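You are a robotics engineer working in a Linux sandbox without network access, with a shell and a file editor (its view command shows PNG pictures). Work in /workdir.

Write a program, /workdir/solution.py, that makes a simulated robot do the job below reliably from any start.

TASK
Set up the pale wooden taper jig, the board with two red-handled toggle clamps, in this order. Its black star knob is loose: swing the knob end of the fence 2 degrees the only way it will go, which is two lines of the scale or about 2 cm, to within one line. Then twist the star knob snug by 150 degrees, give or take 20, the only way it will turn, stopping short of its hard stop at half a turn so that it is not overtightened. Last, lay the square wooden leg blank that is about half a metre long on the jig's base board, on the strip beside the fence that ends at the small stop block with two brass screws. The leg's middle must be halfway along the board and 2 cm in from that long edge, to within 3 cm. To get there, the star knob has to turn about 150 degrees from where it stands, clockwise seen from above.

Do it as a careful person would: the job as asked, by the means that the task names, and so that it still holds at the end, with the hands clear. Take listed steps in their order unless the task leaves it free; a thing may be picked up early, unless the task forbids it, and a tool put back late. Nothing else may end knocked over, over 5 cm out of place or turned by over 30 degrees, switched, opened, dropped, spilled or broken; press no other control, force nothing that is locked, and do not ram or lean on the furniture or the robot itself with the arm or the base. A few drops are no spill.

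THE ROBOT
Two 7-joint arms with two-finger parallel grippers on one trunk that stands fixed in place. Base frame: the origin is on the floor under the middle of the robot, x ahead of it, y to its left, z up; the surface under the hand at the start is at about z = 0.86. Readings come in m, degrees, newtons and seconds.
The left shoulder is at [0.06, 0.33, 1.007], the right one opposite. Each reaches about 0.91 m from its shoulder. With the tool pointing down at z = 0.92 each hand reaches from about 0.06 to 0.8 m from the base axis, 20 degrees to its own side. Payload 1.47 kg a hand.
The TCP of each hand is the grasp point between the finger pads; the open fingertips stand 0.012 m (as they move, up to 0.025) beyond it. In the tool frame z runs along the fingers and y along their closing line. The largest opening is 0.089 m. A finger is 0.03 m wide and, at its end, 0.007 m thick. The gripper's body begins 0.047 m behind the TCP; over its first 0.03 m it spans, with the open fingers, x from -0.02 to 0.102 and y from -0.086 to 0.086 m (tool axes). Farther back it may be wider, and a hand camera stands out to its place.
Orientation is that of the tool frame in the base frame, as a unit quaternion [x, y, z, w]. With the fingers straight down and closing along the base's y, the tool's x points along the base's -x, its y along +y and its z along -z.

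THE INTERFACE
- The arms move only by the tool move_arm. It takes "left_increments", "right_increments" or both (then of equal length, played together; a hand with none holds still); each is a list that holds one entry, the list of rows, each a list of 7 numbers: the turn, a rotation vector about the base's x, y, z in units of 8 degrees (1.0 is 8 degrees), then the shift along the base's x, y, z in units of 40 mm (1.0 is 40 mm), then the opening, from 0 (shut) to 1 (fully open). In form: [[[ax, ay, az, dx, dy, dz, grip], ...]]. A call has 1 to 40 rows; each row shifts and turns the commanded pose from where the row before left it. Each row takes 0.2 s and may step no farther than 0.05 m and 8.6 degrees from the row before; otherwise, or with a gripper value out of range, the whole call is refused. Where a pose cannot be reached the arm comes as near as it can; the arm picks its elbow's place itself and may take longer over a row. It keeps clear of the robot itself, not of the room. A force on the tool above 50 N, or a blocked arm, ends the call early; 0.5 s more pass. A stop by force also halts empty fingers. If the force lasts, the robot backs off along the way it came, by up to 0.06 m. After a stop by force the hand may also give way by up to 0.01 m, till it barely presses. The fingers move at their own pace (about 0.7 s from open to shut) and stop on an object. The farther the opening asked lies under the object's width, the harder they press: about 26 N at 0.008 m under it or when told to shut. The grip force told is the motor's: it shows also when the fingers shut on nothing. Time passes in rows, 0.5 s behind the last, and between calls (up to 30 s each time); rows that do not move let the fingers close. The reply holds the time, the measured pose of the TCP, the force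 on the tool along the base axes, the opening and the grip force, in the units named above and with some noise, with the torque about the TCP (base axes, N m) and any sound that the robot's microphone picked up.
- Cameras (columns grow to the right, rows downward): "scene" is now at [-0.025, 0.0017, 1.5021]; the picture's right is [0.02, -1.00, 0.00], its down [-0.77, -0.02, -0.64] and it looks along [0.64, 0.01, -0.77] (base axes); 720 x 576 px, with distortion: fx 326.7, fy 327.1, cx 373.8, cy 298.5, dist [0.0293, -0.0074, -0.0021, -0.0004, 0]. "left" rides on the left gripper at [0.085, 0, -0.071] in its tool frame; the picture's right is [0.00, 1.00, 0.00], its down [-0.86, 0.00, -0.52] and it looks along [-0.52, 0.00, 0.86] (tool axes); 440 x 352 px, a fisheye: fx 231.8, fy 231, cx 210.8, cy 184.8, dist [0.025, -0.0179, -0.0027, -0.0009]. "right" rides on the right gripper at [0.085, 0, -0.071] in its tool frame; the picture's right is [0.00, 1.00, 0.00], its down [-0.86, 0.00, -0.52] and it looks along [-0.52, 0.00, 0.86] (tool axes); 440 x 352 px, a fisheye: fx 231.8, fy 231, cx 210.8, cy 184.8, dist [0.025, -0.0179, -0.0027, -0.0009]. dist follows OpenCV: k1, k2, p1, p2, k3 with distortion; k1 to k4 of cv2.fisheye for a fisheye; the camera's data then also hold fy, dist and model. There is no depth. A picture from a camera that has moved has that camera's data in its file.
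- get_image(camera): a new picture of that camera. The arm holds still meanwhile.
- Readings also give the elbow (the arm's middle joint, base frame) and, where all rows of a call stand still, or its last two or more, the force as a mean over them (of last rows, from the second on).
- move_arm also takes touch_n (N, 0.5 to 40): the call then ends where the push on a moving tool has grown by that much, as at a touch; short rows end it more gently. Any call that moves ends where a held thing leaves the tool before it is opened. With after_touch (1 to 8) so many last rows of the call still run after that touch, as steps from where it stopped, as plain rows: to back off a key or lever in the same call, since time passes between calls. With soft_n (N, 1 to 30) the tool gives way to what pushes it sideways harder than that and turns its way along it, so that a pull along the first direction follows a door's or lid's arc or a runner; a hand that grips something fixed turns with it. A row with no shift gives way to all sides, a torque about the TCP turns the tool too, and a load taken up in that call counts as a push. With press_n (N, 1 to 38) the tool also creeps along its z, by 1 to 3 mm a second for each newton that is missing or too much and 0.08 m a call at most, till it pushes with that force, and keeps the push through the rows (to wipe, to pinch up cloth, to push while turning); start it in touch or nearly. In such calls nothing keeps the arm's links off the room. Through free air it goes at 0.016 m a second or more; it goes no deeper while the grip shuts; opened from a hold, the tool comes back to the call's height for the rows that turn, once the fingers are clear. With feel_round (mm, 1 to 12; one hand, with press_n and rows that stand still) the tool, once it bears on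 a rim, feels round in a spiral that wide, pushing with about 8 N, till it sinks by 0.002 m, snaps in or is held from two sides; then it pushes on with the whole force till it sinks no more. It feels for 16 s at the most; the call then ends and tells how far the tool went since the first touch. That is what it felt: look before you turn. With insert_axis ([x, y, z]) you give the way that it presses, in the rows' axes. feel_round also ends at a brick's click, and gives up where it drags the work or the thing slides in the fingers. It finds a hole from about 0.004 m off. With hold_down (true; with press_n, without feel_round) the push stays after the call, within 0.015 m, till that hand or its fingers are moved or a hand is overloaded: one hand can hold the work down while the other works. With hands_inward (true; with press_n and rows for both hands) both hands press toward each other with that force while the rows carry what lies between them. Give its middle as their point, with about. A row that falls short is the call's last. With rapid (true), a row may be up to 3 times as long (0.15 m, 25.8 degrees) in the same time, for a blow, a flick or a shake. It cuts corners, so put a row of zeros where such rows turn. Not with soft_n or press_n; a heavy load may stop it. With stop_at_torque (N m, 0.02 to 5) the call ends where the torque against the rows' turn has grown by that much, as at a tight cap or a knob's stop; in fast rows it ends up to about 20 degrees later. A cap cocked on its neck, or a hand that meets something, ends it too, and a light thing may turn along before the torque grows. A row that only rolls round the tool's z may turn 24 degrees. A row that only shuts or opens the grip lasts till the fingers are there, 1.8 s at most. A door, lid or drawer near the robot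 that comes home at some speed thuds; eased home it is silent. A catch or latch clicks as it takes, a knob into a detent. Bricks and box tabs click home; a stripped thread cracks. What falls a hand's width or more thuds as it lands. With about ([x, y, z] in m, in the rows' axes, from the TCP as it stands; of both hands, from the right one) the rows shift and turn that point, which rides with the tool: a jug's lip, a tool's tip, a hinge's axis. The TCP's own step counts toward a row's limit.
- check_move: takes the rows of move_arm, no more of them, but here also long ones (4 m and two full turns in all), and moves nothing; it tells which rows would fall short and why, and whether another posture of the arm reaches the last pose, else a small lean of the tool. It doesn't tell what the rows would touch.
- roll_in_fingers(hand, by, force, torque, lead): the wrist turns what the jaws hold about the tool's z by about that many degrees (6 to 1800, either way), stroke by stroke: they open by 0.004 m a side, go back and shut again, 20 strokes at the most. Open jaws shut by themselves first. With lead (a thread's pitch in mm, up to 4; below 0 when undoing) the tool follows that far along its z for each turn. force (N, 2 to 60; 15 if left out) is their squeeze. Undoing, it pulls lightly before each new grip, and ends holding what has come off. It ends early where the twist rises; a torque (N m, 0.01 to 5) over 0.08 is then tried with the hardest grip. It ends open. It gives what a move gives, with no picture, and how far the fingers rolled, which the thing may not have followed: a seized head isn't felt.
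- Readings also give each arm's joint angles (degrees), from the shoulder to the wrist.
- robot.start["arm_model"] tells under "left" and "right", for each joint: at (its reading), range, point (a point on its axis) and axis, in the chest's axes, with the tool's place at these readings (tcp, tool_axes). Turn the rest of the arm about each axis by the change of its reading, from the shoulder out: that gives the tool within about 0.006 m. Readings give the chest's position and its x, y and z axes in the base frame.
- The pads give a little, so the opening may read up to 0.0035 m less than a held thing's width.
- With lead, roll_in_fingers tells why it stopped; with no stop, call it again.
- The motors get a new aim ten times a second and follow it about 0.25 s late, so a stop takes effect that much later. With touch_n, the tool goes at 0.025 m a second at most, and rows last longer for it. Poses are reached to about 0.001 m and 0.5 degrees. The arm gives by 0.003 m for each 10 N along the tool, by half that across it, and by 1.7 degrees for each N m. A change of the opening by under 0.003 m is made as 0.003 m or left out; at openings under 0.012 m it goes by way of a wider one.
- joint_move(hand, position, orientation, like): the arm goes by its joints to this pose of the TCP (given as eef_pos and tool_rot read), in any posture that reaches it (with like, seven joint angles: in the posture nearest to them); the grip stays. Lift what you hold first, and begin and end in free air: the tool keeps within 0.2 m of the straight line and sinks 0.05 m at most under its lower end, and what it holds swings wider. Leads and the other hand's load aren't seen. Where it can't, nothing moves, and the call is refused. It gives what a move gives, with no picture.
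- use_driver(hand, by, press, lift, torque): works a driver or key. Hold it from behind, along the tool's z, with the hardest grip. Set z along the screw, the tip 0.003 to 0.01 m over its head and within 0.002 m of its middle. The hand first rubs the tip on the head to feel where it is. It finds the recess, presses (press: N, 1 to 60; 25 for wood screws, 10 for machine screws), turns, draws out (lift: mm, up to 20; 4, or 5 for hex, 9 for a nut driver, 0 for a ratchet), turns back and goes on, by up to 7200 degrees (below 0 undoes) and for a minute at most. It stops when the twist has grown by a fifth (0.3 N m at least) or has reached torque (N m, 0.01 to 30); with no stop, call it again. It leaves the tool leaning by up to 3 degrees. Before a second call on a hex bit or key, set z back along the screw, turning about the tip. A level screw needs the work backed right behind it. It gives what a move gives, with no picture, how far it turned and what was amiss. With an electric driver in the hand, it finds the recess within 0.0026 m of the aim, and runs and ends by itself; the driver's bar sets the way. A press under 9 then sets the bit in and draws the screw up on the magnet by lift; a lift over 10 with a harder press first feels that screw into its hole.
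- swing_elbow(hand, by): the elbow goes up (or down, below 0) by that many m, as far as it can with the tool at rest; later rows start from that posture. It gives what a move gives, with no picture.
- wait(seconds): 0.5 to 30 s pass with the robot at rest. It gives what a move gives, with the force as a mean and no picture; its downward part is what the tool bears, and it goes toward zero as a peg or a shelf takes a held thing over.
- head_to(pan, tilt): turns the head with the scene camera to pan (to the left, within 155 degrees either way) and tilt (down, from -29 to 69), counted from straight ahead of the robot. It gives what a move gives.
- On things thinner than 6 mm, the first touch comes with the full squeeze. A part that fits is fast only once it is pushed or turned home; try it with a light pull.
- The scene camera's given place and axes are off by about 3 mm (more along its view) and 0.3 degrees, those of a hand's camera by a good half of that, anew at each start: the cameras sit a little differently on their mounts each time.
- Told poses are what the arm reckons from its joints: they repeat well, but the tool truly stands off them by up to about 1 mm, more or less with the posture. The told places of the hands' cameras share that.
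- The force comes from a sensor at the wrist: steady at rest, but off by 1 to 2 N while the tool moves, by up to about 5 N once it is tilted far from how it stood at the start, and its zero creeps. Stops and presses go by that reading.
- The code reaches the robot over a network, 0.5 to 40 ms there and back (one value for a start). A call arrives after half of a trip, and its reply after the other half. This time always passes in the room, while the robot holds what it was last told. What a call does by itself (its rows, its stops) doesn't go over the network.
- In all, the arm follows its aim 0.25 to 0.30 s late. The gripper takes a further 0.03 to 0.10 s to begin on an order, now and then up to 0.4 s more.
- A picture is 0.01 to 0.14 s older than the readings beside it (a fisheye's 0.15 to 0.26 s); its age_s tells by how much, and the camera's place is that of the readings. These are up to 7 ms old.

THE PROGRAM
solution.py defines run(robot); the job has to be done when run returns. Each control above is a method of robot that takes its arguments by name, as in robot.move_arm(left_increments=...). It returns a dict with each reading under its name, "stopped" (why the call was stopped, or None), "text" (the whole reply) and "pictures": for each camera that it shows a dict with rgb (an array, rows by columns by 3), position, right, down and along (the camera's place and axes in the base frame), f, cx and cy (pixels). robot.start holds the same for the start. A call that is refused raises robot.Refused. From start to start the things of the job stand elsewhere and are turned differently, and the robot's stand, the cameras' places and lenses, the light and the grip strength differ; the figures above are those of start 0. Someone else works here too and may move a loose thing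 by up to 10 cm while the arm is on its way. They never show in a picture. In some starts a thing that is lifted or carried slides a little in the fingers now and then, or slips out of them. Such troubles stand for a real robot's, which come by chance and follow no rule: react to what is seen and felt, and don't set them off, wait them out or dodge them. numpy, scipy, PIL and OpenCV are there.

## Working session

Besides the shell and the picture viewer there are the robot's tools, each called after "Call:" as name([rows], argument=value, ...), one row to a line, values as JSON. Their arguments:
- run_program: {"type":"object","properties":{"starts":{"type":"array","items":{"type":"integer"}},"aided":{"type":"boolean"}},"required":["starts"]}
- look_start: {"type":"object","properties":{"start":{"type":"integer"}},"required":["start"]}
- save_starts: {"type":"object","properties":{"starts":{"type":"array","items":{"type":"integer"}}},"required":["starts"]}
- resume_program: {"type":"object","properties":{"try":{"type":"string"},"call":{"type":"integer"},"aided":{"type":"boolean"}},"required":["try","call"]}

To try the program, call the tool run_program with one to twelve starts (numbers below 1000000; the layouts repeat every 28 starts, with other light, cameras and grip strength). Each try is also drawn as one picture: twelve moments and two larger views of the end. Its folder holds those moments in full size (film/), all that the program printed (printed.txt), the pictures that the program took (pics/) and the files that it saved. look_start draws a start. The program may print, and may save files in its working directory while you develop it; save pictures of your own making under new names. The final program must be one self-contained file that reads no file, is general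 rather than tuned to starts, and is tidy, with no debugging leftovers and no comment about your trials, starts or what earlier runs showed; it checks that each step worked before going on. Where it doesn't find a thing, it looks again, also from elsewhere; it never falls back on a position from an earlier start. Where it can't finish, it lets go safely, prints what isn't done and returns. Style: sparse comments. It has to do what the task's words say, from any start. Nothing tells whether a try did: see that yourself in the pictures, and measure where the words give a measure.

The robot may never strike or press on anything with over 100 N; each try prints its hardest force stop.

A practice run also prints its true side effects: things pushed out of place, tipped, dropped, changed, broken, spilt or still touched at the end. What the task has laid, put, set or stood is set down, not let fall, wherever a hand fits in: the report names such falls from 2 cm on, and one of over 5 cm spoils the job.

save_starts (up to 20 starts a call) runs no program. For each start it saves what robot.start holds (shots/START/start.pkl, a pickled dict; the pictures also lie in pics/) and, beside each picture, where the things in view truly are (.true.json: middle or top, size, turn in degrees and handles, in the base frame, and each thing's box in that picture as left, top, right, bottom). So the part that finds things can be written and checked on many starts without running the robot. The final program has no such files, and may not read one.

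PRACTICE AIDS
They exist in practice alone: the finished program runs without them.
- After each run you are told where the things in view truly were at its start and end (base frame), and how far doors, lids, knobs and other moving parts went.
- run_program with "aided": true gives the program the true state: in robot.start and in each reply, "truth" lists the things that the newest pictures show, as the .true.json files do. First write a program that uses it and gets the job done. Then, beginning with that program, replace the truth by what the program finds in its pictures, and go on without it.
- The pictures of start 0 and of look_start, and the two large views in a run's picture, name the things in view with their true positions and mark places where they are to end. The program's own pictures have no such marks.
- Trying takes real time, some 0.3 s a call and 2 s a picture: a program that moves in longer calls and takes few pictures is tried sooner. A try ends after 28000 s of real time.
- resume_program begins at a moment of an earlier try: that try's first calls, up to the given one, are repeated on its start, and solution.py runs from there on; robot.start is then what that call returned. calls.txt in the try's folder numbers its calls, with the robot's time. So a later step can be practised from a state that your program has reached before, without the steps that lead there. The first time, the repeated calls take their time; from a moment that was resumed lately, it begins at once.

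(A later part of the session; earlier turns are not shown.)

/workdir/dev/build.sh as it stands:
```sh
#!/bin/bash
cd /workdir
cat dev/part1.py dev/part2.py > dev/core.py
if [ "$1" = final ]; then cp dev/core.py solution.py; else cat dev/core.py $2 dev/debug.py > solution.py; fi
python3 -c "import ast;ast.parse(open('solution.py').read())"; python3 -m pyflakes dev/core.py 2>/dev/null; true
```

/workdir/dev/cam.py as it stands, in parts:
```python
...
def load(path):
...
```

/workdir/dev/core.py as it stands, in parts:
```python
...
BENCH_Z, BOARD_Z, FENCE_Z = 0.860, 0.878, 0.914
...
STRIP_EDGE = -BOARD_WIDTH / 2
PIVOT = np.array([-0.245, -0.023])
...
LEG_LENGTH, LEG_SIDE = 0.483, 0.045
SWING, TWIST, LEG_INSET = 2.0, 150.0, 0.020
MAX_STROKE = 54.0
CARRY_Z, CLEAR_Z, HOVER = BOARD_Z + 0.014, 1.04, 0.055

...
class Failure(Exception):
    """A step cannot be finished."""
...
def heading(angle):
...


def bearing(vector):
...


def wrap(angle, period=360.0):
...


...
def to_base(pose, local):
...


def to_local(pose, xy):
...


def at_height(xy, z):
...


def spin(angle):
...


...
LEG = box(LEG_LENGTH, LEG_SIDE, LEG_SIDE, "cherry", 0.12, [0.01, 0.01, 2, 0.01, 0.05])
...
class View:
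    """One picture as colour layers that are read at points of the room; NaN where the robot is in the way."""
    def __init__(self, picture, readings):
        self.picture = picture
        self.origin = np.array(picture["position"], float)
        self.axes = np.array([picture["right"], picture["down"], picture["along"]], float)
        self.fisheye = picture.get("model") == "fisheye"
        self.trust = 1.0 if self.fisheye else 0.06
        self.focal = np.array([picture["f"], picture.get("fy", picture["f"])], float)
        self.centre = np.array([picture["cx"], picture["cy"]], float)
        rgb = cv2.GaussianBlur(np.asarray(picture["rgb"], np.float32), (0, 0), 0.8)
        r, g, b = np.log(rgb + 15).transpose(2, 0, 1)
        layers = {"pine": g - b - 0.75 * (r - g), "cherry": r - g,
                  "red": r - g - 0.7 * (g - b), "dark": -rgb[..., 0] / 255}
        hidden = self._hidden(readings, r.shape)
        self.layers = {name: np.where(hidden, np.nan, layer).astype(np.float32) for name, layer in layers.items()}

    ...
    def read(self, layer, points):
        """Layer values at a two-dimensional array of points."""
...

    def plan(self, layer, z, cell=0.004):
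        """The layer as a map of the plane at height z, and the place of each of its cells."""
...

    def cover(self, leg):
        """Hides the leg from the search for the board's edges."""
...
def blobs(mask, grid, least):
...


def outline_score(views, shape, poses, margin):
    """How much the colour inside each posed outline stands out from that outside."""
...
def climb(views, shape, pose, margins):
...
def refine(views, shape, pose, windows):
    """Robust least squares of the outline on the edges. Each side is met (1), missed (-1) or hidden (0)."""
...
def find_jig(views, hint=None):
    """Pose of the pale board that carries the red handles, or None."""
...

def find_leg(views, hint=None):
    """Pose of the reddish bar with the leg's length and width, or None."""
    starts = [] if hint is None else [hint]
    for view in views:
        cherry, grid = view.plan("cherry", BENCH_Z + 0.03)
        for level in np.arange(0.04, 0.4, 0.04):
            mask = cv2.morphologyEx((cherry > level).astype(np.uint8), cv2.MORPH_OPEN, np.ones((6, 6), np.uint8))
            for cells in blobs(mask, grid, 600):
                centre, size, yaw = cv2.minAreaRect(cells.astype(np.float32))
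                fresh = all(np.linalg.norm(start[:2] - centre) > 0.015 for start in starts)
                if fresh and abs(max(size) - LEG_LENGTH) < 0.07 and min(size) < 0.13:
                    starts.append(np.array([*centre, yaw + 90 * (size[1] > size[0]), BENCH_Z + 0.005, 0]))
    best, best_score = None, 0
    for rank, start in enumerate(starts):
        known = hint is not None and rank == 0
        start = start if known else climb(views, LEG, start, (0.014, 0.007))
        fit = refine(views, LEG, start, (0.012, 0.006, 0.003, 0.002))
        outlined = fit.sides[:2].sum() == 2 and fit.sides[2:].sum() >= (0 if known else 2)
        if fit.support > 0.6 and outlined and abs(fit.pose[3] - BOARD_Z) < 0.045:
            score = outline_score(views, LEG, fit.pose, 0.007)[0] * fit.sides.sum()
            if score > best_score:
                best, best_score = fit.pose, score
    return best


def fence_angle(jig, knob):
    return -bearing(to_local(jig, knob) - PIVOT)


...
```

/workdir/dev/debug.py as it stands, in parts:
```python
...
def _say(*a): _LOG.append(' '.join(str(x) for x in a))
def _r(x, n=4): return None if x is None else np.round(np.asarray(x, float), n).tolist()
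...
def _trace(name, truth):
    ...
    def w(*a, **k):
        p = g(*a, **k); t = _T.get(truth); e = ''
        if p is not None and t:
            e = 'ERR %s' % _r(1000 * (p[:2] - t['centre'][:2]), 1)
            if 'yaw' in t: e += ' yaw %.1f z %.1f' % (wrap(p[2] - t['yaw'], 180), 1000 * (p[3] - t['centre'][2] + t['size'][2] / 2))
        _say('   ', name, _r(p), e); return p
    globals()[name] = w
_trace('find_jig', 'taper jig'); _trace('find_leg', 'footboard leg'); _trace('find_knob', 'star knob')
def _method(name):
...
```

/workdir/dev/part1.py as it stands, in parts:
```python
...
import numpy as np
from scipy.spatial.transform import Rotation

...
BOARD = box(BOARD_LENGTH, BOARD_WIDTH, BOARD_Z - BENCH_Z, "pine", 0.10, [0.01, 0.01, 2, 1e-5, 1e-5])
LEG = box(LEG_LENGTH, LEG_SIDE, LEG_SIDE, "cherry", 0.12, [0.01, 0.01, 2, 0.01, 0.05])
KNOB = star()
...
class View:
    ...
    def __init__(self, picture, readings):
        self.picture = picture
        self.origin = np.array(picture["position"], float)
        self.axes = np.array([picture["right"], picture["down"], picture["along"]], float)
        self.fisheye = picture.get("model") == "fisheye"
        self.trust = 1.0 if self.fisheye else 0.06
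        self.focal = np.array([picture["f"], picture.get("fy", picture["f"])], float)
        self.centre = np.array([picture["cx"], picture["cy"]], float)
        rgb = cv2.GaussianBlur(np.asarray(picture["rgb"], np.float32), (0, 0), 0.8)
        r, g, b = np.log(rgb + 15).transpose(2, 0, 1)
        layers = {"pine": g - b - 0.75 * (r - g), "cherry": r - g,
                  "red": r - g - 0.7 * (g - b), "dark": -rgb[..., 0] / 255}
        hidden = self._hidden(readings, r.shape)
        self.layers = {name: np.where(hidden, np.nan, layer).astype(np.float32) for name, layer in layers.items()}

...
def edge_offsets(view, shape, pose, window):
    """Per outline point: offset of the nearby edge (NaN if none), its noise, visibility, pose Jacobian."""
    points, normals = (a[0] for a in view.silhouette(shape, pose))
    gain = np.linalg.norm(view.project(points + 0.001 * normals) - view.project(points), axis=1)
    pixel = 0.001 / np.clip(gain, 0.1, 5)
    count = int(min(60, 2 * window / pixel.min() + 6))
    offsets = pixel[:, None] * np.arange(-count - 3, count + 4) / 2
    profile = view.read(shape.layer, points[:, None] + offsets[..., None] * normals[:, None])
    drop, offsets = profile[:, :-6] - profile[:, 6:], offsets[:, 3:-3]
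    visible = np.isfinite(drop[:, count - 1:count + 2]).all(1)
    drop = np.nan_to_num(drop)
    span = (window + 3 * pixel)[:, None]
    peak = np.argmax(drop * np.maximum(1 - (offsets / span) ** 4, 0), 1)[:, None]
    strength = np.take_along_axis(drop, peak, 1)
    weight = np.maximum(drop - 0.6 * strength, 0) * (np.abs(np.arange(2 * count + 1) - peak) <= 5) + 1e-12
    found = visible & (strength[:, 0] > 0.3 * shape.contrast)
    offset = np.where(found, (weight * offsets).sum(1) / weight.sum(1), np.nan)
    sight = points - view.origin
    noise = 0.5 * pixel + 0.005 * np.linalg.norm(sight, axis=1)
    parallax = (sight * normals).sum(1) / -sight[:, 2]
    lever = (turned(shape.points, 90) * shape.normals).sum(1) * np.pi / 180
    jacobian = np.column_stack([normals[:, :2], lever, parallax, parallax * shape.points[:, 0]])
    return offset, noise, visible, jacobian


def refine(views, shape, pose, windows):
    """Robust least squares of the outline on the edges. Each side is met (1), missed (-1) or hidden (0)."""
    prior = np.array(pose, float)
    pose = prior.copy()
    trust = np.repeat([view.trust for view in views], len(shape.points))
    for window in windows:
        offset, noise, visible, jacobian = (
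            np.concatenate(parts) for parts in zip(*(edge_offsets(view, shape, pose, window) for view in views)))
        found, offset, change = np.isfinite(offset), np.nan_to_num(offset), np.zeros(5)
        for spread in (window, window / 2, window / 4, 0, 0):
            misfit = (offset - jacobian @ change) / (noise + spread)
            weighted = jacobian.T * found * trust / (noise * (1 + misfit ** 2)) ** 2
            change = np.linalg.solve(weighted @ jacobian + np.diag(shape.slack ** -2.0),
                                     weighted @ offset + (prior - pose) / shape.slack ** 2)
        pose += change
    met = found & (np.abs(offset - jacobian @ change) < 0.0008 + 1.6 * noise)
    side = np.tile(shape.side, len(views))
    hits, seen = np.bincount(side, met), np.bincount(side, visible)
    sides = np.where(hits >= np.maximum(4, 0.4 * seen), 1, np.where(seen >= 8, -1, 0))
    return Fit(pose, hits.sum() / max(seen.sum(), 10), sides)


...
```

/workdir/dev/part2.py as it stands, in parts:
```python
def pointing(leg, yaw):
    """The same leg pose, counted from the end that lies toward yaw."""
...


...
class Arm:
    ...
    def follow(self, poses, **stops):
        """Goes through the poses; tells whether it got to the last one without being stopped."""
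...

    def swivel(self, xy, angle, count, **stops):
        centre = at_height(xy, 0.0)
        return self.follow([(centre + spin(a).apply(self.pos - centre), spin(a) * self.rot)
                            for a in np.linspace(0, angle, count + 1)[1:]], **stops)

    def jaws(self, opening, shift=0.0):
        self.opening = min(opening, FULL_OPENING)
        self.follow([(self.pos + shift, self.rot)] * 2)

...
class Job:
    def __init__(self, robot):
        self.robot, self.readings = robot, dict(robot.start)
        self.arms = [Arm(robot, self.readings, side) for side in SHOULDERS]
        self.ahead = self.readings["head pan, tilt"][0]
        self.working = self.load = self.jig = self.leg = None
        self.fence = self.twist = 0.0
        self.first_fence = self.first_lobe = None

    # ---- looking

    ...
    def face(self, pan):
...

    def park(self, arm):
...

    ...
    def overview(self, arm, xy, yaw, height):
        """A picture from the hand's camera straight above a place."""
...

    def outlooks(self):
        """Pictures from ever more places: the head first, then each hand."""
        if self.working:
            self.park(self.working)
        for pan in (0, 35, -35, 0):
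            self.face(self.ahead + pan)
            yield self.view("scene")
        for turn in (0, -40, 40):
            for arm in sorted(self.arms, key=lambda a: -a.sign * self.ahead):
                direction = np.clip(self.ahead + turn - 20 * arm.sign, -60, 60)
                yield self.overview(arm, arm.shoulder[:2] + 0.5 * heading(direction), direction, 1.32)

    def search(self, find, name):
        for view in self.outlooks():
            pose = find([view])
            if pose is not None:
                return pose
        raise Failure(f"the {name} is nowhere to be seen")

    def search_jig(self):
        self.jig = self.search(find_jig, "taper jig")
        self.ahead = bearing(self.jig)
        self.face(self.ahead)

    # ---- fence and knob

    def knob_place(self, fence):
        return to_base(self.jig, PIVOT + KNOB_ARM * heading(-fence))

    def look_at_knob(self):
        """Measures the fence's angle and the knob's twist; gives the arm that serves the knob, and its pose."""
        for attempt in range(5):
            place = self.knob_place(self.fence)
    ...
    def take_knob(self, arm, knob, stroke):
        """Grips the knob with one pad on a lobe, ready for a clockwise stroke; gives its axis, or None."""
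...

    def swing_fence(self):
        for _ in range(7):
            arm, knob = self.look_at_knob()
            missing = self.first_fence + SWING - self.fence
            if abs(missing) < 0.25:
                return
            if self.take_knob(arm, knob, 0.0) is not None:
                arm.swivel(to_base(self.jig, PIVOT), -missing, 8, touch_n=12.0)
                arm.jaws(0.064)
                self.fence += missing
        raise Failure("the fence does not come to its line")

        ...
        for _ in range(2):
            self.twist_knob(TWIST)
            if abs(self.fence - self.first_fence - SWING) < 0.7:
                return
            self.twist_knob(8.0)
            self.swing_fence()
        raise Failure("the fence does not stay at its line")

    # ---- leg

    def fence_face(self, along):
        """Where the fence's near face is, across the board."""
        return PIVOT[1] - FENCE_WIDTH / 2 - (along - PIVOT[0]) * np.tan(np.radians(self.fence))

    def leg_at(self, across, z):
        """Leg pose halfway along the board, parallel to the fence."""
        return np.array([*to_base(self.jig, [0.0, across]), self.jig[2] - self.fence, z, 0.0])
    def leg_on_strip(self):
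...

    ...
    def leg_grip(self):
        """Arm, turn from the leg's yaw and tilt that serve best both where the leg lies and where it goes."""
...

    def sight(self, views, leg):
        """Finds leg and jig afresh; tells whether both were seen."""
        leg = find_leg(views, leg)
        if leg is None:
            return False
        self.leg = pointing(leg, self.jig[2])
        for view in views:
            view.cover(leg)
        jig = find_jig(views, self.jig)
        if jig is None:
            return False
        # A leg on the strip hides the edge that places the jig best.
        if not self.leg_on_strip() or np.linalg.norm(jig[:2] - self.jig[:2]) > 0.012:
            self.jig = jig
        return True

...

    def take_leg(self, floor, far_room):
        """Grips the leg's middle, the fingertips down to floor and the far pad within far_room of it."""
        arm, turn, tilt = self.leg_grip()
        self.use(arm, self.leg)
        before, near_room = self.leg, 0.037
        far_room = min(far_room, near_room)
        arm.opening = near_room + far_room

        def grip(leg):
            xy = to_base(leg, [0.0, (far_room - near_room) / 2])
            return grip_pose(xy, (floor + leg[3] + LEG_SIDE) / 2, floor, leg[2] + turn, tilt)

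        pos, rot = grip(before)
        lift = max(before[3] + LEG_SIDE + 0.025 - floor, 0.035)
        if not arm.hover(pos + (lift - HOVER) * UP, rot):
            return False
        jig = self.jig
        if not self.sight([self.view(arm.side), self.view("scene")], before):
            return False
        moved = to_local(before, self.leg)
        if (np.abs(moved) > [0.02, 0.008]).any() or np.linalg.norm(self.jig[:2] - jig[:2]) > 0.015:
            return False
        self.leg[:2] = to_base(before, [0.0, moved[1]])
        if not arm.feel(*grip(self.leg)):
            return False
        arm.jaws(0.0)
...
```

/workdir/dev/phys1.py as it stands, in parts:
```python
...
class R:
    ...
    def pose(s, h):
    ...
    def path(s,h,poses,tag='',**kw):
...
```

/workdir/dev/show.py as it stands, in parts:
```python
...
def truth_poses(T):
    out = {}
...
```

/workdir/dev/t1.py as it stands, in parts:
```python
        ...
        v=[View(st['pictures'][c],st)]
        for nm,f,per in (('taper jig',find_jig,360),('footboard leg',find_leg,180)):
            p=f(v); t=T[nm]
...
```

```bash
cd /workdir && python3 - <<'EOF'
s = open('dev/part1.py').read()
s = s.replace('''        layers = {"pine": g - b - 0.75 * (r - g), "cherry": r - g,
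''', '''        layers = {"pine": g - b - 0.75 * (r - g), "cherry": 1.55 * np.log((rgb[..., 0] + 100) / (rgb[..., 1] + 100)),
''')
old = s[s.index('def find_leg(views, hint=None):'):s.index('def fence_angle')]
new = '''def find_legs(views, hint=None):
    """Fits of the reddish bars that may be the leg, the best first. An end may be hidden."""
    starts = [] if hint is None else [hint]
    for view in views:
        cherry, grid = view.plan("cherry", BENCH_Z + 0.03)
        for level in np.arange(0.04, 0.4, 0.04):
            mask = cv2.morphologyEx((cherry > level).astype(np.uint8), cv2.MORPH_OPEN, np.ones((6, 6), np.uint8))
            for cells in blobs(mask, grid, 300):
                centre, size, yaw = cv2.minAreaRect(cells.astype(np.float32))
                yaw, unseen = yaw + 90 * (size[1] > size[0]), LEG_LENGTH - max(size)
                if min(size) > 0.13 or not -0.07 < unseen < 0.33:
                    continue
                for shift in (0,) if unseen < 0.04 else (-unseen / 2, unseen / 2):
                    xy = centre + shift * heading(yaw)
                    near = hint is None or np.linalg.norm(xy - hint[:2]) < 0.2
                    if near and all(np.linalg.norm(start[:2] - xy) > 0.015 for start in starts):
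                        starts.append(np.array([*xy, yaw, BENCH_Z + 0.005, 0]))
    fits = []
    for start in starts:
        known = start is hint
        start = start if known else climb(views, LEG, start, (0.014, 0.007))
        fit = refine(views, LEG, start, (0.012, 0.006, 0.003, 0.002))
        outlined = fit.sides[:2].sum() == 2 and fit.sides[2:].sum() >= (0 if known else 1)
        if fit.support > 0.6 and outlined and abs(fit.pose[3] - BOARD_Z) < 0.045:
            fits.append(fit)
    return sorted(fits, key=lambda fit: -outline_score(views, LEG, fit.pose, 0.007)[0] * fit.sides.sum())


'''
s = s.replace(old, new)
s = s.replace("MAX_STROKE = 54.0\n", "MAX_STROKE, LOOSE_TWIST = 54.0, 70.0\n")
open('dev/part1.py', 'w').write(s)

s = open('dev/part2.py').read()
old = s[s.index('    def swivel(self'):s.index('    def jaws(self')]
new = '''    def swivel(self, xy, angle, count, shift=(0.0, 0.0), **stops):
        """Turns about the upright axis through xy, which moves by shift early on."""
        centre, shift = at_height(xy, 0.0), at_height(shift, 0.0)
        return self.follow([(centre + min(3 * t, 1) * shift + spin(t * angle).apply(self.pos - centre),
                             spin(t * angle) * self.rot) for t in np.linspace(0, 1, count + 1)[1:]], **stops)

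'''
s = s.replace(old, new)

old = s[s.index('    def outlooks(self):'):s.index('    # ---- fence and knob')]
new = '''    def outlooks(self):
        """Pictures from ever more places: the head first, then each hand."""
        for pan in (0, 35, -35):
            if self.working:
                self.park(self.working)
            self.face(self.ahead + pan)
            view = self.view("scene")
            if pan:
                self.face(self.ahead)
            yield view
        for arm in sorted(self.arms, key=lambda a: -a.sign * self.ahead):
            for turn, distance in ((0, 0.35), (-35, 0.45), (0, 0.58), (35, 0.45)):
                direction = np.clip(self.ahead + turn - 20 * arm.sign, -65, 65)
                yield self.overview(arm, arm.shoulder[:2] + distance * heading(direction), direction, 1.32)

    def search_jig(self):
        for view in self.outlooks():
            jig = find_jig([view])
            if jig is not None:
                self.jig, self.ahead = jig, bearing(jig)
                self.face(self.ahead)
                return
        raise Failure("the taper jig is nowhere to be seen")

'''
s = s.replace(old, new)

old = s[s.index('    def swing_fence(self):'):s.index('    # ---- leg')]
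new = '''    def swing_missing(self):
        return self.first_fence + SWING - self.fence

    def swing_fence(self):
        for _ in range(7):
            arm, knob = self.look_at_knob()
            missing = self.swing_missing()
            if abs(missing) < 0.25:
                return
            if self.take_knob(arm, knob, 0.0) is not None:
                arm.swivel(to_base(self.jig, PIVOT), -missing, 8, touch_n=12.0)
                arm.jaws(0.064)
                self.fence += missing
        raise Failure("the fence does not come to its line")

    def twist_knob(self, goal):
        """Twists in strokes shorter than a lobe's pitch, so that a picture tells how far each one went."""
        for _ in range(9):
            meant = self.fence
            arm, knob = self.look_at_knob()
            missing = goal - self.twist
            if abs(missing) < 6:
                return
            stroke = missing / np.ceil(abs(missing) / MAX_STROKE)
            axis = self.take_knob(arm, knob, stroke)
            if axis is None:
                continue
            # While the knob is loose the fence creeps with each stroke, so the hand steers against that.
            creep = self.fence - meant
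            steer = np.clip(self.swing_missing() - creep, -1, 1) if stroke > 0 and self.twist < LOOSE_TWIST else 0.0
            before, shift = arm.rot, self.knob_place(self.fence + steer) - self.knob_place(self.fence)
            arm.swivel(axis, -stroke, 12, shift, stop_at_torque=1.2)
            self.twist -= 0.7 * (arm.rot * before.inv()).as_rotvec(degrees=True)[2]
            self.fence += steer
            arm.jaws(0.064)
        raise Failure("the star knob does not turn far enough")

    def snug_knob(self):
        self.twist_knob(TWIST)
        for _ in range(2):
            if abs(self.swing_missing()) > 0.75:
                self.twist_knob(8.0)
                self.swing_fence()
                self.twist_knob(TWIST)
        if abs(self.swing_missing()) > 1:
            raise Failure("the fence does not stay at its line")

'''
s = s.replace(old, new)

old = s[s.index('    def sight(self, views, leg):'):s.index('    def take_leg(self')]
new = '''    def sight(self, arm_view, expected, ends=0):
        """Finds the leg, with so many ends in sight, and the jig beside it; tells whether that worked."""
        views = [arm_view, self.view("scene")]
        fits = [fit for fit in find_legs(views, expected) if fit.sides[2:].sum() >= ends]
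        if not fits:
            return False
        self.leg = pointing(fits[0].pose, self.jig[2])
        for view in views:
            view.cover(self.leg)
        jig = find_jig(views, self.jig)
        if jig is None:
            self.jig_lost = to_local(self.jig, self.leg)[1] > STRIP_EDGE - 0.15
            return not self.jig_lost
        # A leg on the strip hides the edge that places the jig best.
        if not self.leg_on_strip() or np.linalg.norm(jig[:2] - self.jig[:2]) > 0.015:
            self.jig = jig
        return True

    def confirm_leg(self):
        """Looks for the whole leg from straight above where it should be."""
        for aside in (0.0, -0.04, 0.02):
            if self.jig_lost:
                self.search_jig()
            expected = self.leg
            view = self.overview(self.leg_grip()[0], to_base(expected, [0.0, aside]), expected[2] + 90, 1.22)
            if self.sight(view, expected, ends=2) and np.linalg.norm(self.leg[:2] - expected[:2]) < 0.05:
                return True
        return False

    def look_at_leg(self):
        if self.leg is not None and self.confirm_leg():
            return
        for _ in range(2):
            tried = []
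            for view in self.outlooks():
                for fit in find_legs([view]):
                    if all(np.linalg.norm(fit.pose[:2] - xy) > 0.05 for xy in tried):
                        tried.append(fit.pose[:2])
                        self.leg = pointing(fit.pose, self.jig[2])
                        if self.confirm_leg():
                            return
        raise Failure("the leg blank is nowhere to be seen")

'''
s = s.replace(old, new)
s = s.replace('self.sight([self.view(arm.side), self.view("scene")], ', 'self.sight(self.view(arm.side), ')
s = s.replace('''                self.jig, self.ahead = jig, bearing(jig)
''', '''                self.jig, self.ahead, self.jig_lost = jig, bearing(jig), False
''')
s = s.replace('''        self.first_fence = self.first_lobe = None
''', '''        self.first_fence = self.first_lobe = None
        self.jig_lost = True
''')
open('dev/part2.py', 'w').write(s)

d = open('dev/debug.py').read()
d = d.replace("        p = g(*a, **k); t = _T.get(truth); e = ''\n", "        p = ret = g(*a, **k); t = _T.get(truth); e = ''\n        if name == 'find_legs': p = ret[0].pose if ret else None\n")
d = d.replace("        _say('   ', name, _r(p), e); return p", "        if name == 'find_legs' and ret: e += ' n %d sup %.2f %s' % (len(ret), ret[0].support, ret[0].sides)\n        _say('   ', name, _r(p), e); return ret")
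d = d.replace("_trace('find_leg', ", "_trace('find_legs', ")
open('dev/debug.py', 'w').write(d)
EOF
dev/build.sh
cat > dev/t3.py <<'EOF'
"""replay hand+scene pairs of runs with perturbed truth as hint"""
import sys, pickle, time
sys.path.insert(0, '/workdir/dev')
from core import *
from show import truth_poses
am = pickle.load(open('/workdir/shots/6/start.pkl','rb'))['arm_model']
rng = np.random.default_rng(0)
for run in sys.argv[1:]:
    L = pickle.load(open(run + '/pics.pkl', 'rb')); out = []
    for i, (n, c, p, r, t) in enumerate(L):
        if c != 'scene': continue
        r.setdefault('arm_model', am)
        T = truth_poses(t)
        if 'leg' not in T: continue
        t0 = time.time()
        if i and L[i - 1][0] == n - 1 and L[i - 1][1] != 'scene':
            L[i - 1][3].setdefault('arm_model', am)
            views = [View(L[i - 1][2], L[i - 1][3]), View(p, r)]
            fits = find_legs(views, T['leg'] + rng.normal(size=5) * [0.003, 0.003, 0.5, 0.003, 0.005]); k = 'P'
        else:
            fits = find_legs([View(p, r)]); k = 'S'
        if not fits: out.append('%s%d:NONE' % (k, n)); continue
        f = fits[0]; e = 1000 * to_local(T['leg'], f.pose)
        out.append('%s%d:%.0f,%.0f,%.1f,z%.0f,s%.0f|%.2f|%d%s' % (k, n, e[0], e[1], wrap(f.pose[2] - T['leg'][2], 180), 1000 * (f.pose[3] - T['leg'][3]), 1000 * f.pose[4], f.support, f.sides[2:].sum(), '' if len(fits) < 2 or max(np.linalg.norm(g.pose[:2] - f.pose[:2]) for g in fits) < 0.03 else '+other'))
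    print(run[5:], '  '.join(out))
EOF
python3 dev/t3.py runs/009_start6 runs/010_start{0,2,8,15,17}
```

```text
009_start6 S5:-2,1,1.0,z7,s8|0.95|2+other  S67:-4,3,0.8,z5,s4|0.97|2+other  P72:3,1,0.0,z-5,s-8|0.87|2  P76:-4,-1,-0.1,z-3,s-10|0.90|2  P81:-2,-1,-0.2,z-4,s10|0.97|2  P84:2,-1,-0.6,z-4,s4|0.93|2  P92:-1,1,0.5,z-2,s7|0.99|2  P96:2,-1,0.4,z-1,s-6|0.93|2  P105:2,3,0.6,z-3,s1|0.85|2
010_start0 S4:2,3,0.1,z8,s0|1.00|2+other  S66:2,2,0.1,z8,s2|1.00|2+other  P71:-4,-0,0.2,z-3,s-3|0.90|2+other  P75:3,-3,0.0,z-1,s1|0.86|2  P80:-4,-2,-0.0,z-2,s4|0.95|2  P83:-18,24,-1.1,z-29,s-5|0.62|1+other  P91:3,-0,0.2,z-2,s42|1.00|2  P95:4,-3,0.0,z0,s-9|0.99|2  P100:-0,0,0.0,z-1,s27|1.00|2  P104:-2,-3,-0.0,z-0,s-8|0.99|2  P109:-2,1,0.0,z-1,s-17|1.00|2  P113:3,-3,-0.0,z-0,s-10|0.99|2  P118:-3,1,0.1,z-1,s-16|1.00|2
010_start2 S4:-2,-1,-0.2,z5,s-2|1.00|2+other  S66:-3,-1,-0.2,z5,s-2|1.00|2+other  P71:-3,1,0.1,z-3,s4|1.00|2  P75:-4,1,0.1,z-1,s2|1.00|2  P80:-4,1,0.1,z-3,s-8|1.00|2  P83:-1,0,0.4,z-2,s7|1.00|2  P91:-2,-1,0.2,z-0,s-3|1.00|2  P95:-4,0,0.3,z0,s-6|1.00|2  P104:-2,0,0.6,z-0,s-5|1.00|2
010_start8 S5:-0,-4,-0.0,z5,s-6|1.00|2+other  S67:-1,-4,-0.0,z5,s-6|1.00|2+other  P72:-4,1,-0.1,z-1,s4|1.00|2  P76:-1,-1,-0.1,z-1,s-1|1.00|2  P81:-2,-4,-0.3,z10,s-10|0.99|2  P85:-3,-1,0.2,z-1,s5|1.00|2  P89:1,-0,0.1,z-1,s-3|1.00|2  P97:-4,0,0.1,z1,s-5|1.00|2  P101:-9,-1,0.0,z1,s1|1.00|1+other  P110:-2,1,-0.1,z0,s-4|1.00|2
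010_start15 S5:1,-1,-0.1,z4,s-5|1.00|2+other  S67:1,-1,-0.1,z4,s-5|1.00|2+other  P72:-2,2,0.2,z0,s3|1.00|2  P76:1,-0,0.2,z0,s-5|1.00|2  P81:1,0,0.2,z-1,s-7|1.00|2  P84:0,0,0.6,z-0,s-1|0.98|2  P92:-1,2,0.1,z2,s10|1.00|2  P96:1,0,0.1,z2,s-8|1.00|2  P105:0,2,0.3,z2,s-14|1.00|2
010_start17 S4:2,-1,0.2,z6,s3|0.97|1+other  S66:2,3,-0.9,z4,s-2|1.00|1+other  S68:1,3,-0.9,z4,s2|1.00|1+other  S70:2,1,-0.8,z5,s-6|0.99|1  S72:2,-1,0.1,z6,s4|1.00|1+other  P79:3,3,-0.8,z4,s-0|0.91|1  P82:2,0,0.1,z5,s5|0.87|1  S86:2,3,-0.0,z3,s6|1.00|1+other  S89:2,3,-0.0,z3,s6|1.00|1+other  S91:2,0,0.1,z5,s8|1.00|1+other  S93:2,1,-0.8,z5,s-6|0.99|1  S95:2,-1,0.1,z6,s4|1.00|1+other  P102:1,4,-1.8,z4,s-9|0.91|1  S106:2,3,-0.0,z3,s6|0.98|1+other  S109:2,-1,0.1,z6,s4|1.00|1+other  S111:2,0,0.1,z5,s7|1.00|1+other  S113:2,1,-0.7,z5,s-6|0.99|1  S115:2,-1,0.1,z6,s4|0.98|1+other  P122:2,2,-0.0,z4,s4|0.87|1  S126:3,2,-0.0,z3,s6|0.98|1+other  S129:2,-0,0.2,z5,s6|0.98|1+other  S131:2,0,0.1,z5,s7|1.00|1+other  S133:2,1,-0.8,z5,s-6|0.97|1  S135:2,3,-0.0,z3,s6|0.98|1+other  P142:2,3,-0.9,z4,s-3|0.91|1  S146:2,3,-0.9,z4,s-2|1.00|1+other
```

```bash
cd /workdir && python3 - <<'EOF'
s = open('dev/part1.py').read()
s = s.replace('''        self.trust = 1.0 if self.fisheye else 0.06
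''', '')
s = s.replace("noise = 0.5 * pixel + 0.005 * np.linalg.norm(sight, axis=1)", "noise = 0.5 * pixel + 0.003 * np.linalg.norm(sight, axis=1)")
old = s[s.index('def refine('):s.index('    met = found &')]
new = '''def refine(views, shape, pose, windows):
    """Robust least squares of the outline on the edges. Each side is met (1), missed (-1) or hidden (0)."""
    prior = np.array(pose, float)
    pose = prior.copy()
    # Each camera may sit a little off its given place, which shifts all that it sees alike.
    drift = [0.008 * np.linalg.norm(view.origin - pose[[0, 1, 3]]) for view in views]
    stiffness = np.append(shape.slack, np.repeat(drift, 2)) ** -2.0
    for window in windows:
        offset, noise, visible, blocks = zip(*(edge_offsets(view, shape, pose, window) for view in views))
        offset, noise, visible = map(np.concatenate, (offset, noise, visible))
        jacobian = np.hstack([np.vstack(blocks), block_diag(*(block[:, :2] for block in blocks))])
        found, offset, change = np.isfinite(offset), np.nan_to_num(offset), np.zeros(len(stiffness))
        pull = stiffness * np.append(prior - pose, change[5:])
        for spread in (0.008, window, window / 2, window / 4, 0, 0):
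            misfit = (offset - jacobian @ change) / (noise + spread)
            weighted = jacobian.T * found / (noise * (1 + misfit ** 2)) ** 2
            change = np.linalg.solve(weighted @ jacobian + np.diag(stiffness), weighted @ offset + pull)
        pose += change[:5]
'''
s = s.replace(old, new)
s = s.replace("from scipy.spatial", "from scipy.linalg import block_diag\nfrom scipy.spatial")
s = s.replace('''            fits.append(fit)
    return sorted(fits, key=lambda fit: -outline_score(views, LEG, fit.pose, 0.007)[0] * fit.sides.sum())
''', '''            if known and fit.support > 0.8 and fit.sides.min() >= 0:
                return [fit]
            fits.append(fit)
    return sorted(fits, key=lambda fit: -outline_score(views, LEG, fit.pose, 0.007)[0] * fit.sides.sum() * fit.support)
''')
open('dev/part1.py', 'w').write(s)
t = open('dev/t1.py').read()
t = t.replace("('footboard leg',find_leg,180)", "('footboard leg',lambda v: next((f.pose for f in find_legs(v)), None),180)")
open('dev/t1.py', 'w').write(t)
EOF
dev/build.sh; python3 dev/t3.py runs/009_start6 runs/010_start{0,2,8,15}; python3 dev/t1.py | cut -c1-150
```

```text
009_start6 S5:-3,-2,-0.3,z11,s-13|0.90|2+other  S67:-5,-1,-0.5,z14,s-27|0.97|2+other  P72:0,3,0.0,z-5,s2|0.95|2  P76:-3,-0,-0.0,z-2,s-2|0.93|2  P81:-1,-0,-0.1,z-4,s13|0.99|2  P84:1,-0,-0.6,z-4,s5|0.89|0  P92:-1,2,0.5,z-2,s11|0.94|2  P96:1,-1,0.5,z-0,s9|0.98|2  P105:-1,2,0.2,z-2,s17|0.94|2
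010_start0 S4:0,-3,-2.4,z19,s-60|0.99|2+other  S66:0,-3,-2.3,z18,s-57|0.99|2+other  P71:-2,1,0.2,z-3,s-17|0.92|2  P75:-1,-3,0.0,z-1,s-11|0.86|2  P80:-3,-2,-0.1,z-3,s-13|0.89|2  P83:-2,-3,-0.1,z-4,s-8|0.94|1  P91:-1,1,0.1,z-1,s-23|1.00|2  P95:-1,-2,-0.4,z6,s10|0.83|2  P100:-2,1,0.0,z-1,s-20|0.99|2  P104:-3,-2,-0.0,z0,s-5|0.92|0  P109:-1,1,0.0,z-1,s-22|0.99|2  P113:4,-2,-0.0,z0,s-6|0.92|0  P118:-1,1,0.0,z-1,s-25|0.99|2
010_start2 S4:-4,3,0.6,z-3,s17|1.00|2+other  S66:-4,3,0.6,z-3,s16|1.00|2+other  P71:-2,1,0.1,z-3,s-9|1.00|2  P75:-3,1,0.1,z-1,s-7|1.00|2  P80:-3,1,0.2,z-3,s-12|1.00|2  P83:-1,0,0.5,z-2,s8|1.00|2  P91:-0,-0,0.2,z0,s-9|1.00|2  P95:-3,0,0.3,z1,s-8|1.00|2  P104:-1,0,0.6,z0,s-12|1.00|2
010_start8 S5:-0,-1,1.0,z-3,s19|1.00|2+other  S67:-1,0,1.3,z-4,s24|1.00|2  P72:-5,1,-0.1,z-1,s12|1.00|2  P76:-1,-1,-0.1,z-1,s1|1.00|2  P81:-3,-4,-0.2,z12,s8|1.00|2  P85:-2,-1,0.2,z-1,s7|1.00|2  P89:0,-0,0.0,z-1,s-3|1.00|2  P97:-2,0,0.1,z1,s-1|1.00|2  P101:-3,-1,0.1,z1,s-0|1.00|1  P110:-2,1,-0.1,z1,s-2|1.00|2
010_start15 S5:2,2,0.8,z-4,s20|1.00|2+other  S67:2,2,0.7,z-4,s18|1.00|2+other  P72:-0,2,0.2,z0,s-3|1.00|2  P76:0,-0,0.2,z-0,s-4|1.00|2  P81:1,0,0.2,z-1,s-4|1.00|2  P84:1,0,0.6,z0,s-0|0.98|2  P92:-1,2,0.2,z3,s-9|1.00|2  P96:1,0,0.2,z3,s-6|1.00|2  P105:0,2,0.2,z3,s-12|1.00|2
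 0 st:   7  -7 -0.7  -0   sf:  -2   0 -2.5  17   lt:  -2   1 -0.0  -0   lf:  -2   2 -0.1   1   rt:   0  -3  0.1  -0   rf:   1  -2 -0.1  -4   0.6
 1 st:  10   6 -0.1  -0   sf:   4   7  1.1   0   lt:         -          lf:   2  -4  1.1  -8   rt:   2  -4 -0.4  -0   rf:   5   2 -0.4  -7   0.8
 2 st:   5   3 -0.2   0   sf:   3   4  0.7  -3   lt:         -          lf:   0  -3  0.6  -6   rt:   1   3  0.0  -0   rf:   0   6  0.2  -6   0.6
 3 st:   8   1 -0.1   0   sf:   3  -1  0.3   2   lt:  -0   2  0.0  -0   lf:  -1   1  0.1  -1   rt:   3  -1 -0.0  -0   rf:   5  -1 -0.2  -5   0.6
 4 st:   3   2  0.3  -0   sf:  -4   2 -0.6   5   lt:         -          lf: 1231019 -0.7  -1   rt:   5  -1 -0.4  -0   rf:   6   3  0.5  -6   0.7
 5 st:  10   4 -1.0  -0   sf:  -4  -0 -1.0   9   lt:         -          lf:  -3   3 -2.5   7   rt:   4  -7 -1.2  -0   rf:  -3  -8 -1.0   1   0.8
 6 st:   9   1 -0.3  -0   sf:  -2   3 -0.2   9   lt:   1  -5 -0.2  -0   lf:         -          rt:         -          rf:  -1  -1  0.2  -5   0.7
 7 st:         -          sf:  -6   4 -0.1   3   lt:         -          lf:   1  -3  1.5  -7   rt:   6  -5  0.2  -0   rf:   4  -2  0.2  -2   0.7
 8 st:   6   1  0.2  -0   sf:   1  -3  0.1  -8   lt:         -          lf:  -1  -3 -0.1  -3   rt:   1  -1  0.2  -0   rf:   2   1 -0.4  -7   0.6
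 9 st:   1  -0  0.3  -0   sf:   3  -2  0.1  -4   lt:  -0   1  0.2  -0   lf:   1   2 -0.2  -5   rt:   0  -1  0.1  -0   rf:  -1  -0 -0.3  -2   0.5
10 st:   6   3  0.4  -0   sf:   4   2  1.2  -3   lt:  -2  -1  0.5  -0   lf:  -1  -2  0.3  -3   rt:   3  -1  0.3  -0   rf:   3   2 -0.2  -5   0.6
11 st:   3   6 -0.3  -0   sf:   1   4  0.4  -1   lt:   0  -2 -0.1  -0   lf:   4   2  0.4  -8   rt:  -5  -5  0.1  -0   rf:-214 141 -1.0 -10   0.8
12 st:   6  -2 -0.2  -0   sf:   5  -1  0.6  -4   lt:         -          lf:   2 -10  1.1  -6   rt:  -1  -6 -0.2  -0   rf:   4  -0  0.2 -13   0.7
13 st:  -2   8  0.2  -0   sf:  -2   4  0.5  -3   lt:         -          lf: 2321084 -0.9  -3   rt:   1  -2  0.0  -0   rf:   2  -0  0.3  -7   0.8
14 st:  10   1 -1.1  -0   sf:   1   1 -1.4   9   lt:         -          lf: -13   1  0.1  18   rt:   5  -2 -0.5  -0   rf:  -1  -4 -1.0   9   0.9
15 st:   4   0  0.4  -0   sf:   2  -1  0.8  -4   lt:  -4  -0 -1.1  -0   lf: 2381023 -0.3  -2   rt:  -3   2  0.2  -0   rf:  -3   2  0.0  -4   0.6
16 st:  10   1  0.0  -0   sf:   8  -2  0.7  -1   lt:         -          lf: 1981013 -0.5  -3   rt:   1   1 -0.2  -0   rf:   1   2 -0.3  -5   0.8
17 st:   8   2  0.1  -0   sf:   7   2 -0.2  -4   lt:  -2  -3 -0.6  -0   lf:   1   0 -0.2  -1   rt:         -          rf:         -          0.8
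18 st:   8 -10 -0.5  -0   sf:   6  -8  0.8  -2   lt:         -          lf:  -0  -2  0.2  -5   rt:  -1  -2 -0.2  -0   rf:   3  -2 -0.2  -9   0.8
19 st:  15   4 -0.1  -0   sf:  10   1  0.5   2   lt:  -3   2  0.1  -0   lf:  -1  -2  0.2  -8   rt:   1  -4 -0.0  -0   rf:  -1  -2 -0.1  -3   0.9
20 st:   9   9 -0.5  -0   sf:   8   4  0.6  -3   lt:         -          lf: 2691036 -0.8  -8   rt:  -2  -2  0.2  -0   rf:   0  -0  0.4  -7   0.9
21 st:   2  -2  0.4  -0   sf:   1  -4  0.7  -4   lt:         -          lf:   2  -2  0.2  -2   rt:  -0  -2  0.2  -0   rf:   0   3  0.4  -7   0.7
22 st:  -3   2  0.2  -0   sf:   0  -1  0.6  -7   lt:         -          lf:   2  -2  0.1  -9   rt:  -1   1  0.3  -0   rf:   0   2  0.6  -6   0.8
23 st:   5   3  0.3  -0   sf:  -1   3  0.8   2   lt:         -          lf:  -1  -5 -0.1  -1   rt:   3  -1  0.3  -0   rf:   3   1  0.0  -4   0.7
24 st:   2  -2  0.1  -0   sf:   2  -3  0.3  -4   lt:  -1  -4 -0.2  -0   lf:  -0  -4 -0.1  -3   rt:   0  -4  0.1  -0   rf:   2  -3 -0.2  -5   0.7
25 st:         -          sf:  -2  -3 -1.3   9   lt:         -          lf:  -9   2 -2.2   9   rt:   3  -2 -0.6  -0   rf:         -          0.7
26 st:   4   1 -0.1  -0   sf:   2  -2  1.0  -3   lt:         -          lf:   1  -3  0.1  -2   rt:  -1  -4 -0.4  -0   rf:   2  -1 -0.3  -9   0.7
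27 st:   4  -2 -0.4   0   sf:   2  -3  0.7  -3   lt:  -2  -0 -0.4  -0   lf:  -1  -5  0.3  -4   rt:   3  -1 -0.3  -0   rf:   3  -1 -0.2  -4   0.7
```

```bash
cd /workdir && sed -i 's/"cherry", 0.12, \[0.01, 0.01, 2, 0.01, 0.05\]/"cherry", 0.12, [0.01, 0.01, 2, 0.01, 0.025]/' dev/part1.py && dev/build.sh && awk '/<< take_leg/{f=1} f' runs/010_start8/trace.txt | cut -c1-170 | head -42; python3 dev/show.py runs/010_start8 80,81
```

```text
<< take_leg 1.0
79 move_arm r t 125.7 [0.4453, -0.2336, 0.9281] F [-0.2, 0.7, -5.8] w 0.0448 [30, -20, -19, 147, 2, 40, -35]   
>> bring_in
>> line_up
>> sight_load
80 pic right
81 pic scene
    find_leg [0.4426, -0.2303, -135.3958, 0.903, -0.0071] ERR [-1.4, 4.7] yaw -0.4 z 10.5
    find_jig [0.6485, -0.5081, -124.9932, 0.86, -0.0] ERR [1.5, 2.9] yaw 0.0 z -0.0
   == load True [-1.0, 4.3, 24.7] 0.043
82 move_arm r t 127.0 [0.4456, -0.2328, 0.917] F [-0.1, 0.6, -5.4] w 0.0448 [30, -19, -19, 148, 3, 38, -35]   
83 move_arm r t 130.3 [0.5074, -0.4095, 0.9179] F [0.2, 1.2, -5.6] w 0.0448 [28, -4, -43, 131, 14, 48, -77]   
>> sight_load
84 pic right
85 pic scene
    find_leg [0.5074, -0.4091, -126.8239, 0.876, 0.0057] ERR [1.4, 2.9] yaw 0.2 z -0.5
    find_jig [0.6489, -0.5079, -124.6971, 0.86, -0.0] ERR [1.9, 3.1] yaw 0.3 z -0.0
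   == load True [-0.5, 1.7, 40.7] 0.027
86 move_arm r t 131.7 [0.5074, -0.4101, 0.9334] F [0.3, 0.7, -5.6] w 0.0448 [28, -6, -43, 130, 13, 50, -76]   
87 move_arm r t 132.6 [0.505, -0.4094, 0.933] F [0.0, 0.4, -5.5] w 0.0448 [28, -6, -43, 130, 12, 50, -76]   
>> sight_load
88 pic right
89 pic scene
    find_leg [0.5058, -0.4079, -126.9266, 0.8908, -0.0035] ERR [1.8, 3.1] yaw 0.1 z -0.7
    find_jig [0.6487, -0.5079, -125.0346, 0.86, -0.0] ERR [1.7, 3.1] yaw -0.0 z -0.0
   == load True [0.1, 1.3, 41.9] 0.0258
<< line_up 1.0
90 move_arm r t 136.5 [0.5618, -0.4482, 0.9347] F [-0.1, 0.6, -5.5] w 0.0448 [24, 10, -44, 115, 25, 56, -87] {'touch_n': 4.0}  
<< bring_in 
>> set_down
91 move_arm r t 138.1 [0.5613, -0.4481, 0.9196] F [0.2, 0.2, -5.5] w 0.0448 [23, 11, -43, 116, 27, 54, -88] {'touch_n': 5.0} STOP stopped in row 6 (right hand): the force
92 move_arm r t 139.2 [0.5607, -0.4475, 0.9199] F [0.0, 0.4, -0.1] w 0.0496 [23, 11, -43, 116, 27, 54, -88]   
93 move_arm r t 141.0 [0.5602, -0.4475, 0.9753] F [-0.1, 0.7, -0.2] w 0.0496 [24, 6, -44, 112, 21, 61, -83]   
94 move_arm r t 142.3 [0.5601, -0.4479, 1.0399] F [0.1, 0.4, 0.1] w 0.0496 [23, 4, -44, 104, 18, 70, -79]   
<< set_down 
<< carry_leg 
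>> look_at_leg
95 move_arm r t 145.8 [0.5338, -0.4279, 1.1146] F [-0.6, 0.5, 0.6] w 0.0888 [6, -20, -10, 124, -28, 50, 46]   
96 pic right
97 pic scene
    find_leg [0.5632, -0.4483, -126.916, 0.8793, -0.0044] ERR [2.2, 1.7] yaw 0.1 z 1.8
    find_jig [0.6476, -0.5086, -125.055, 0.86, -0.0] ERR [0.6, 2.4] yaw -0.1 z -0.0
```

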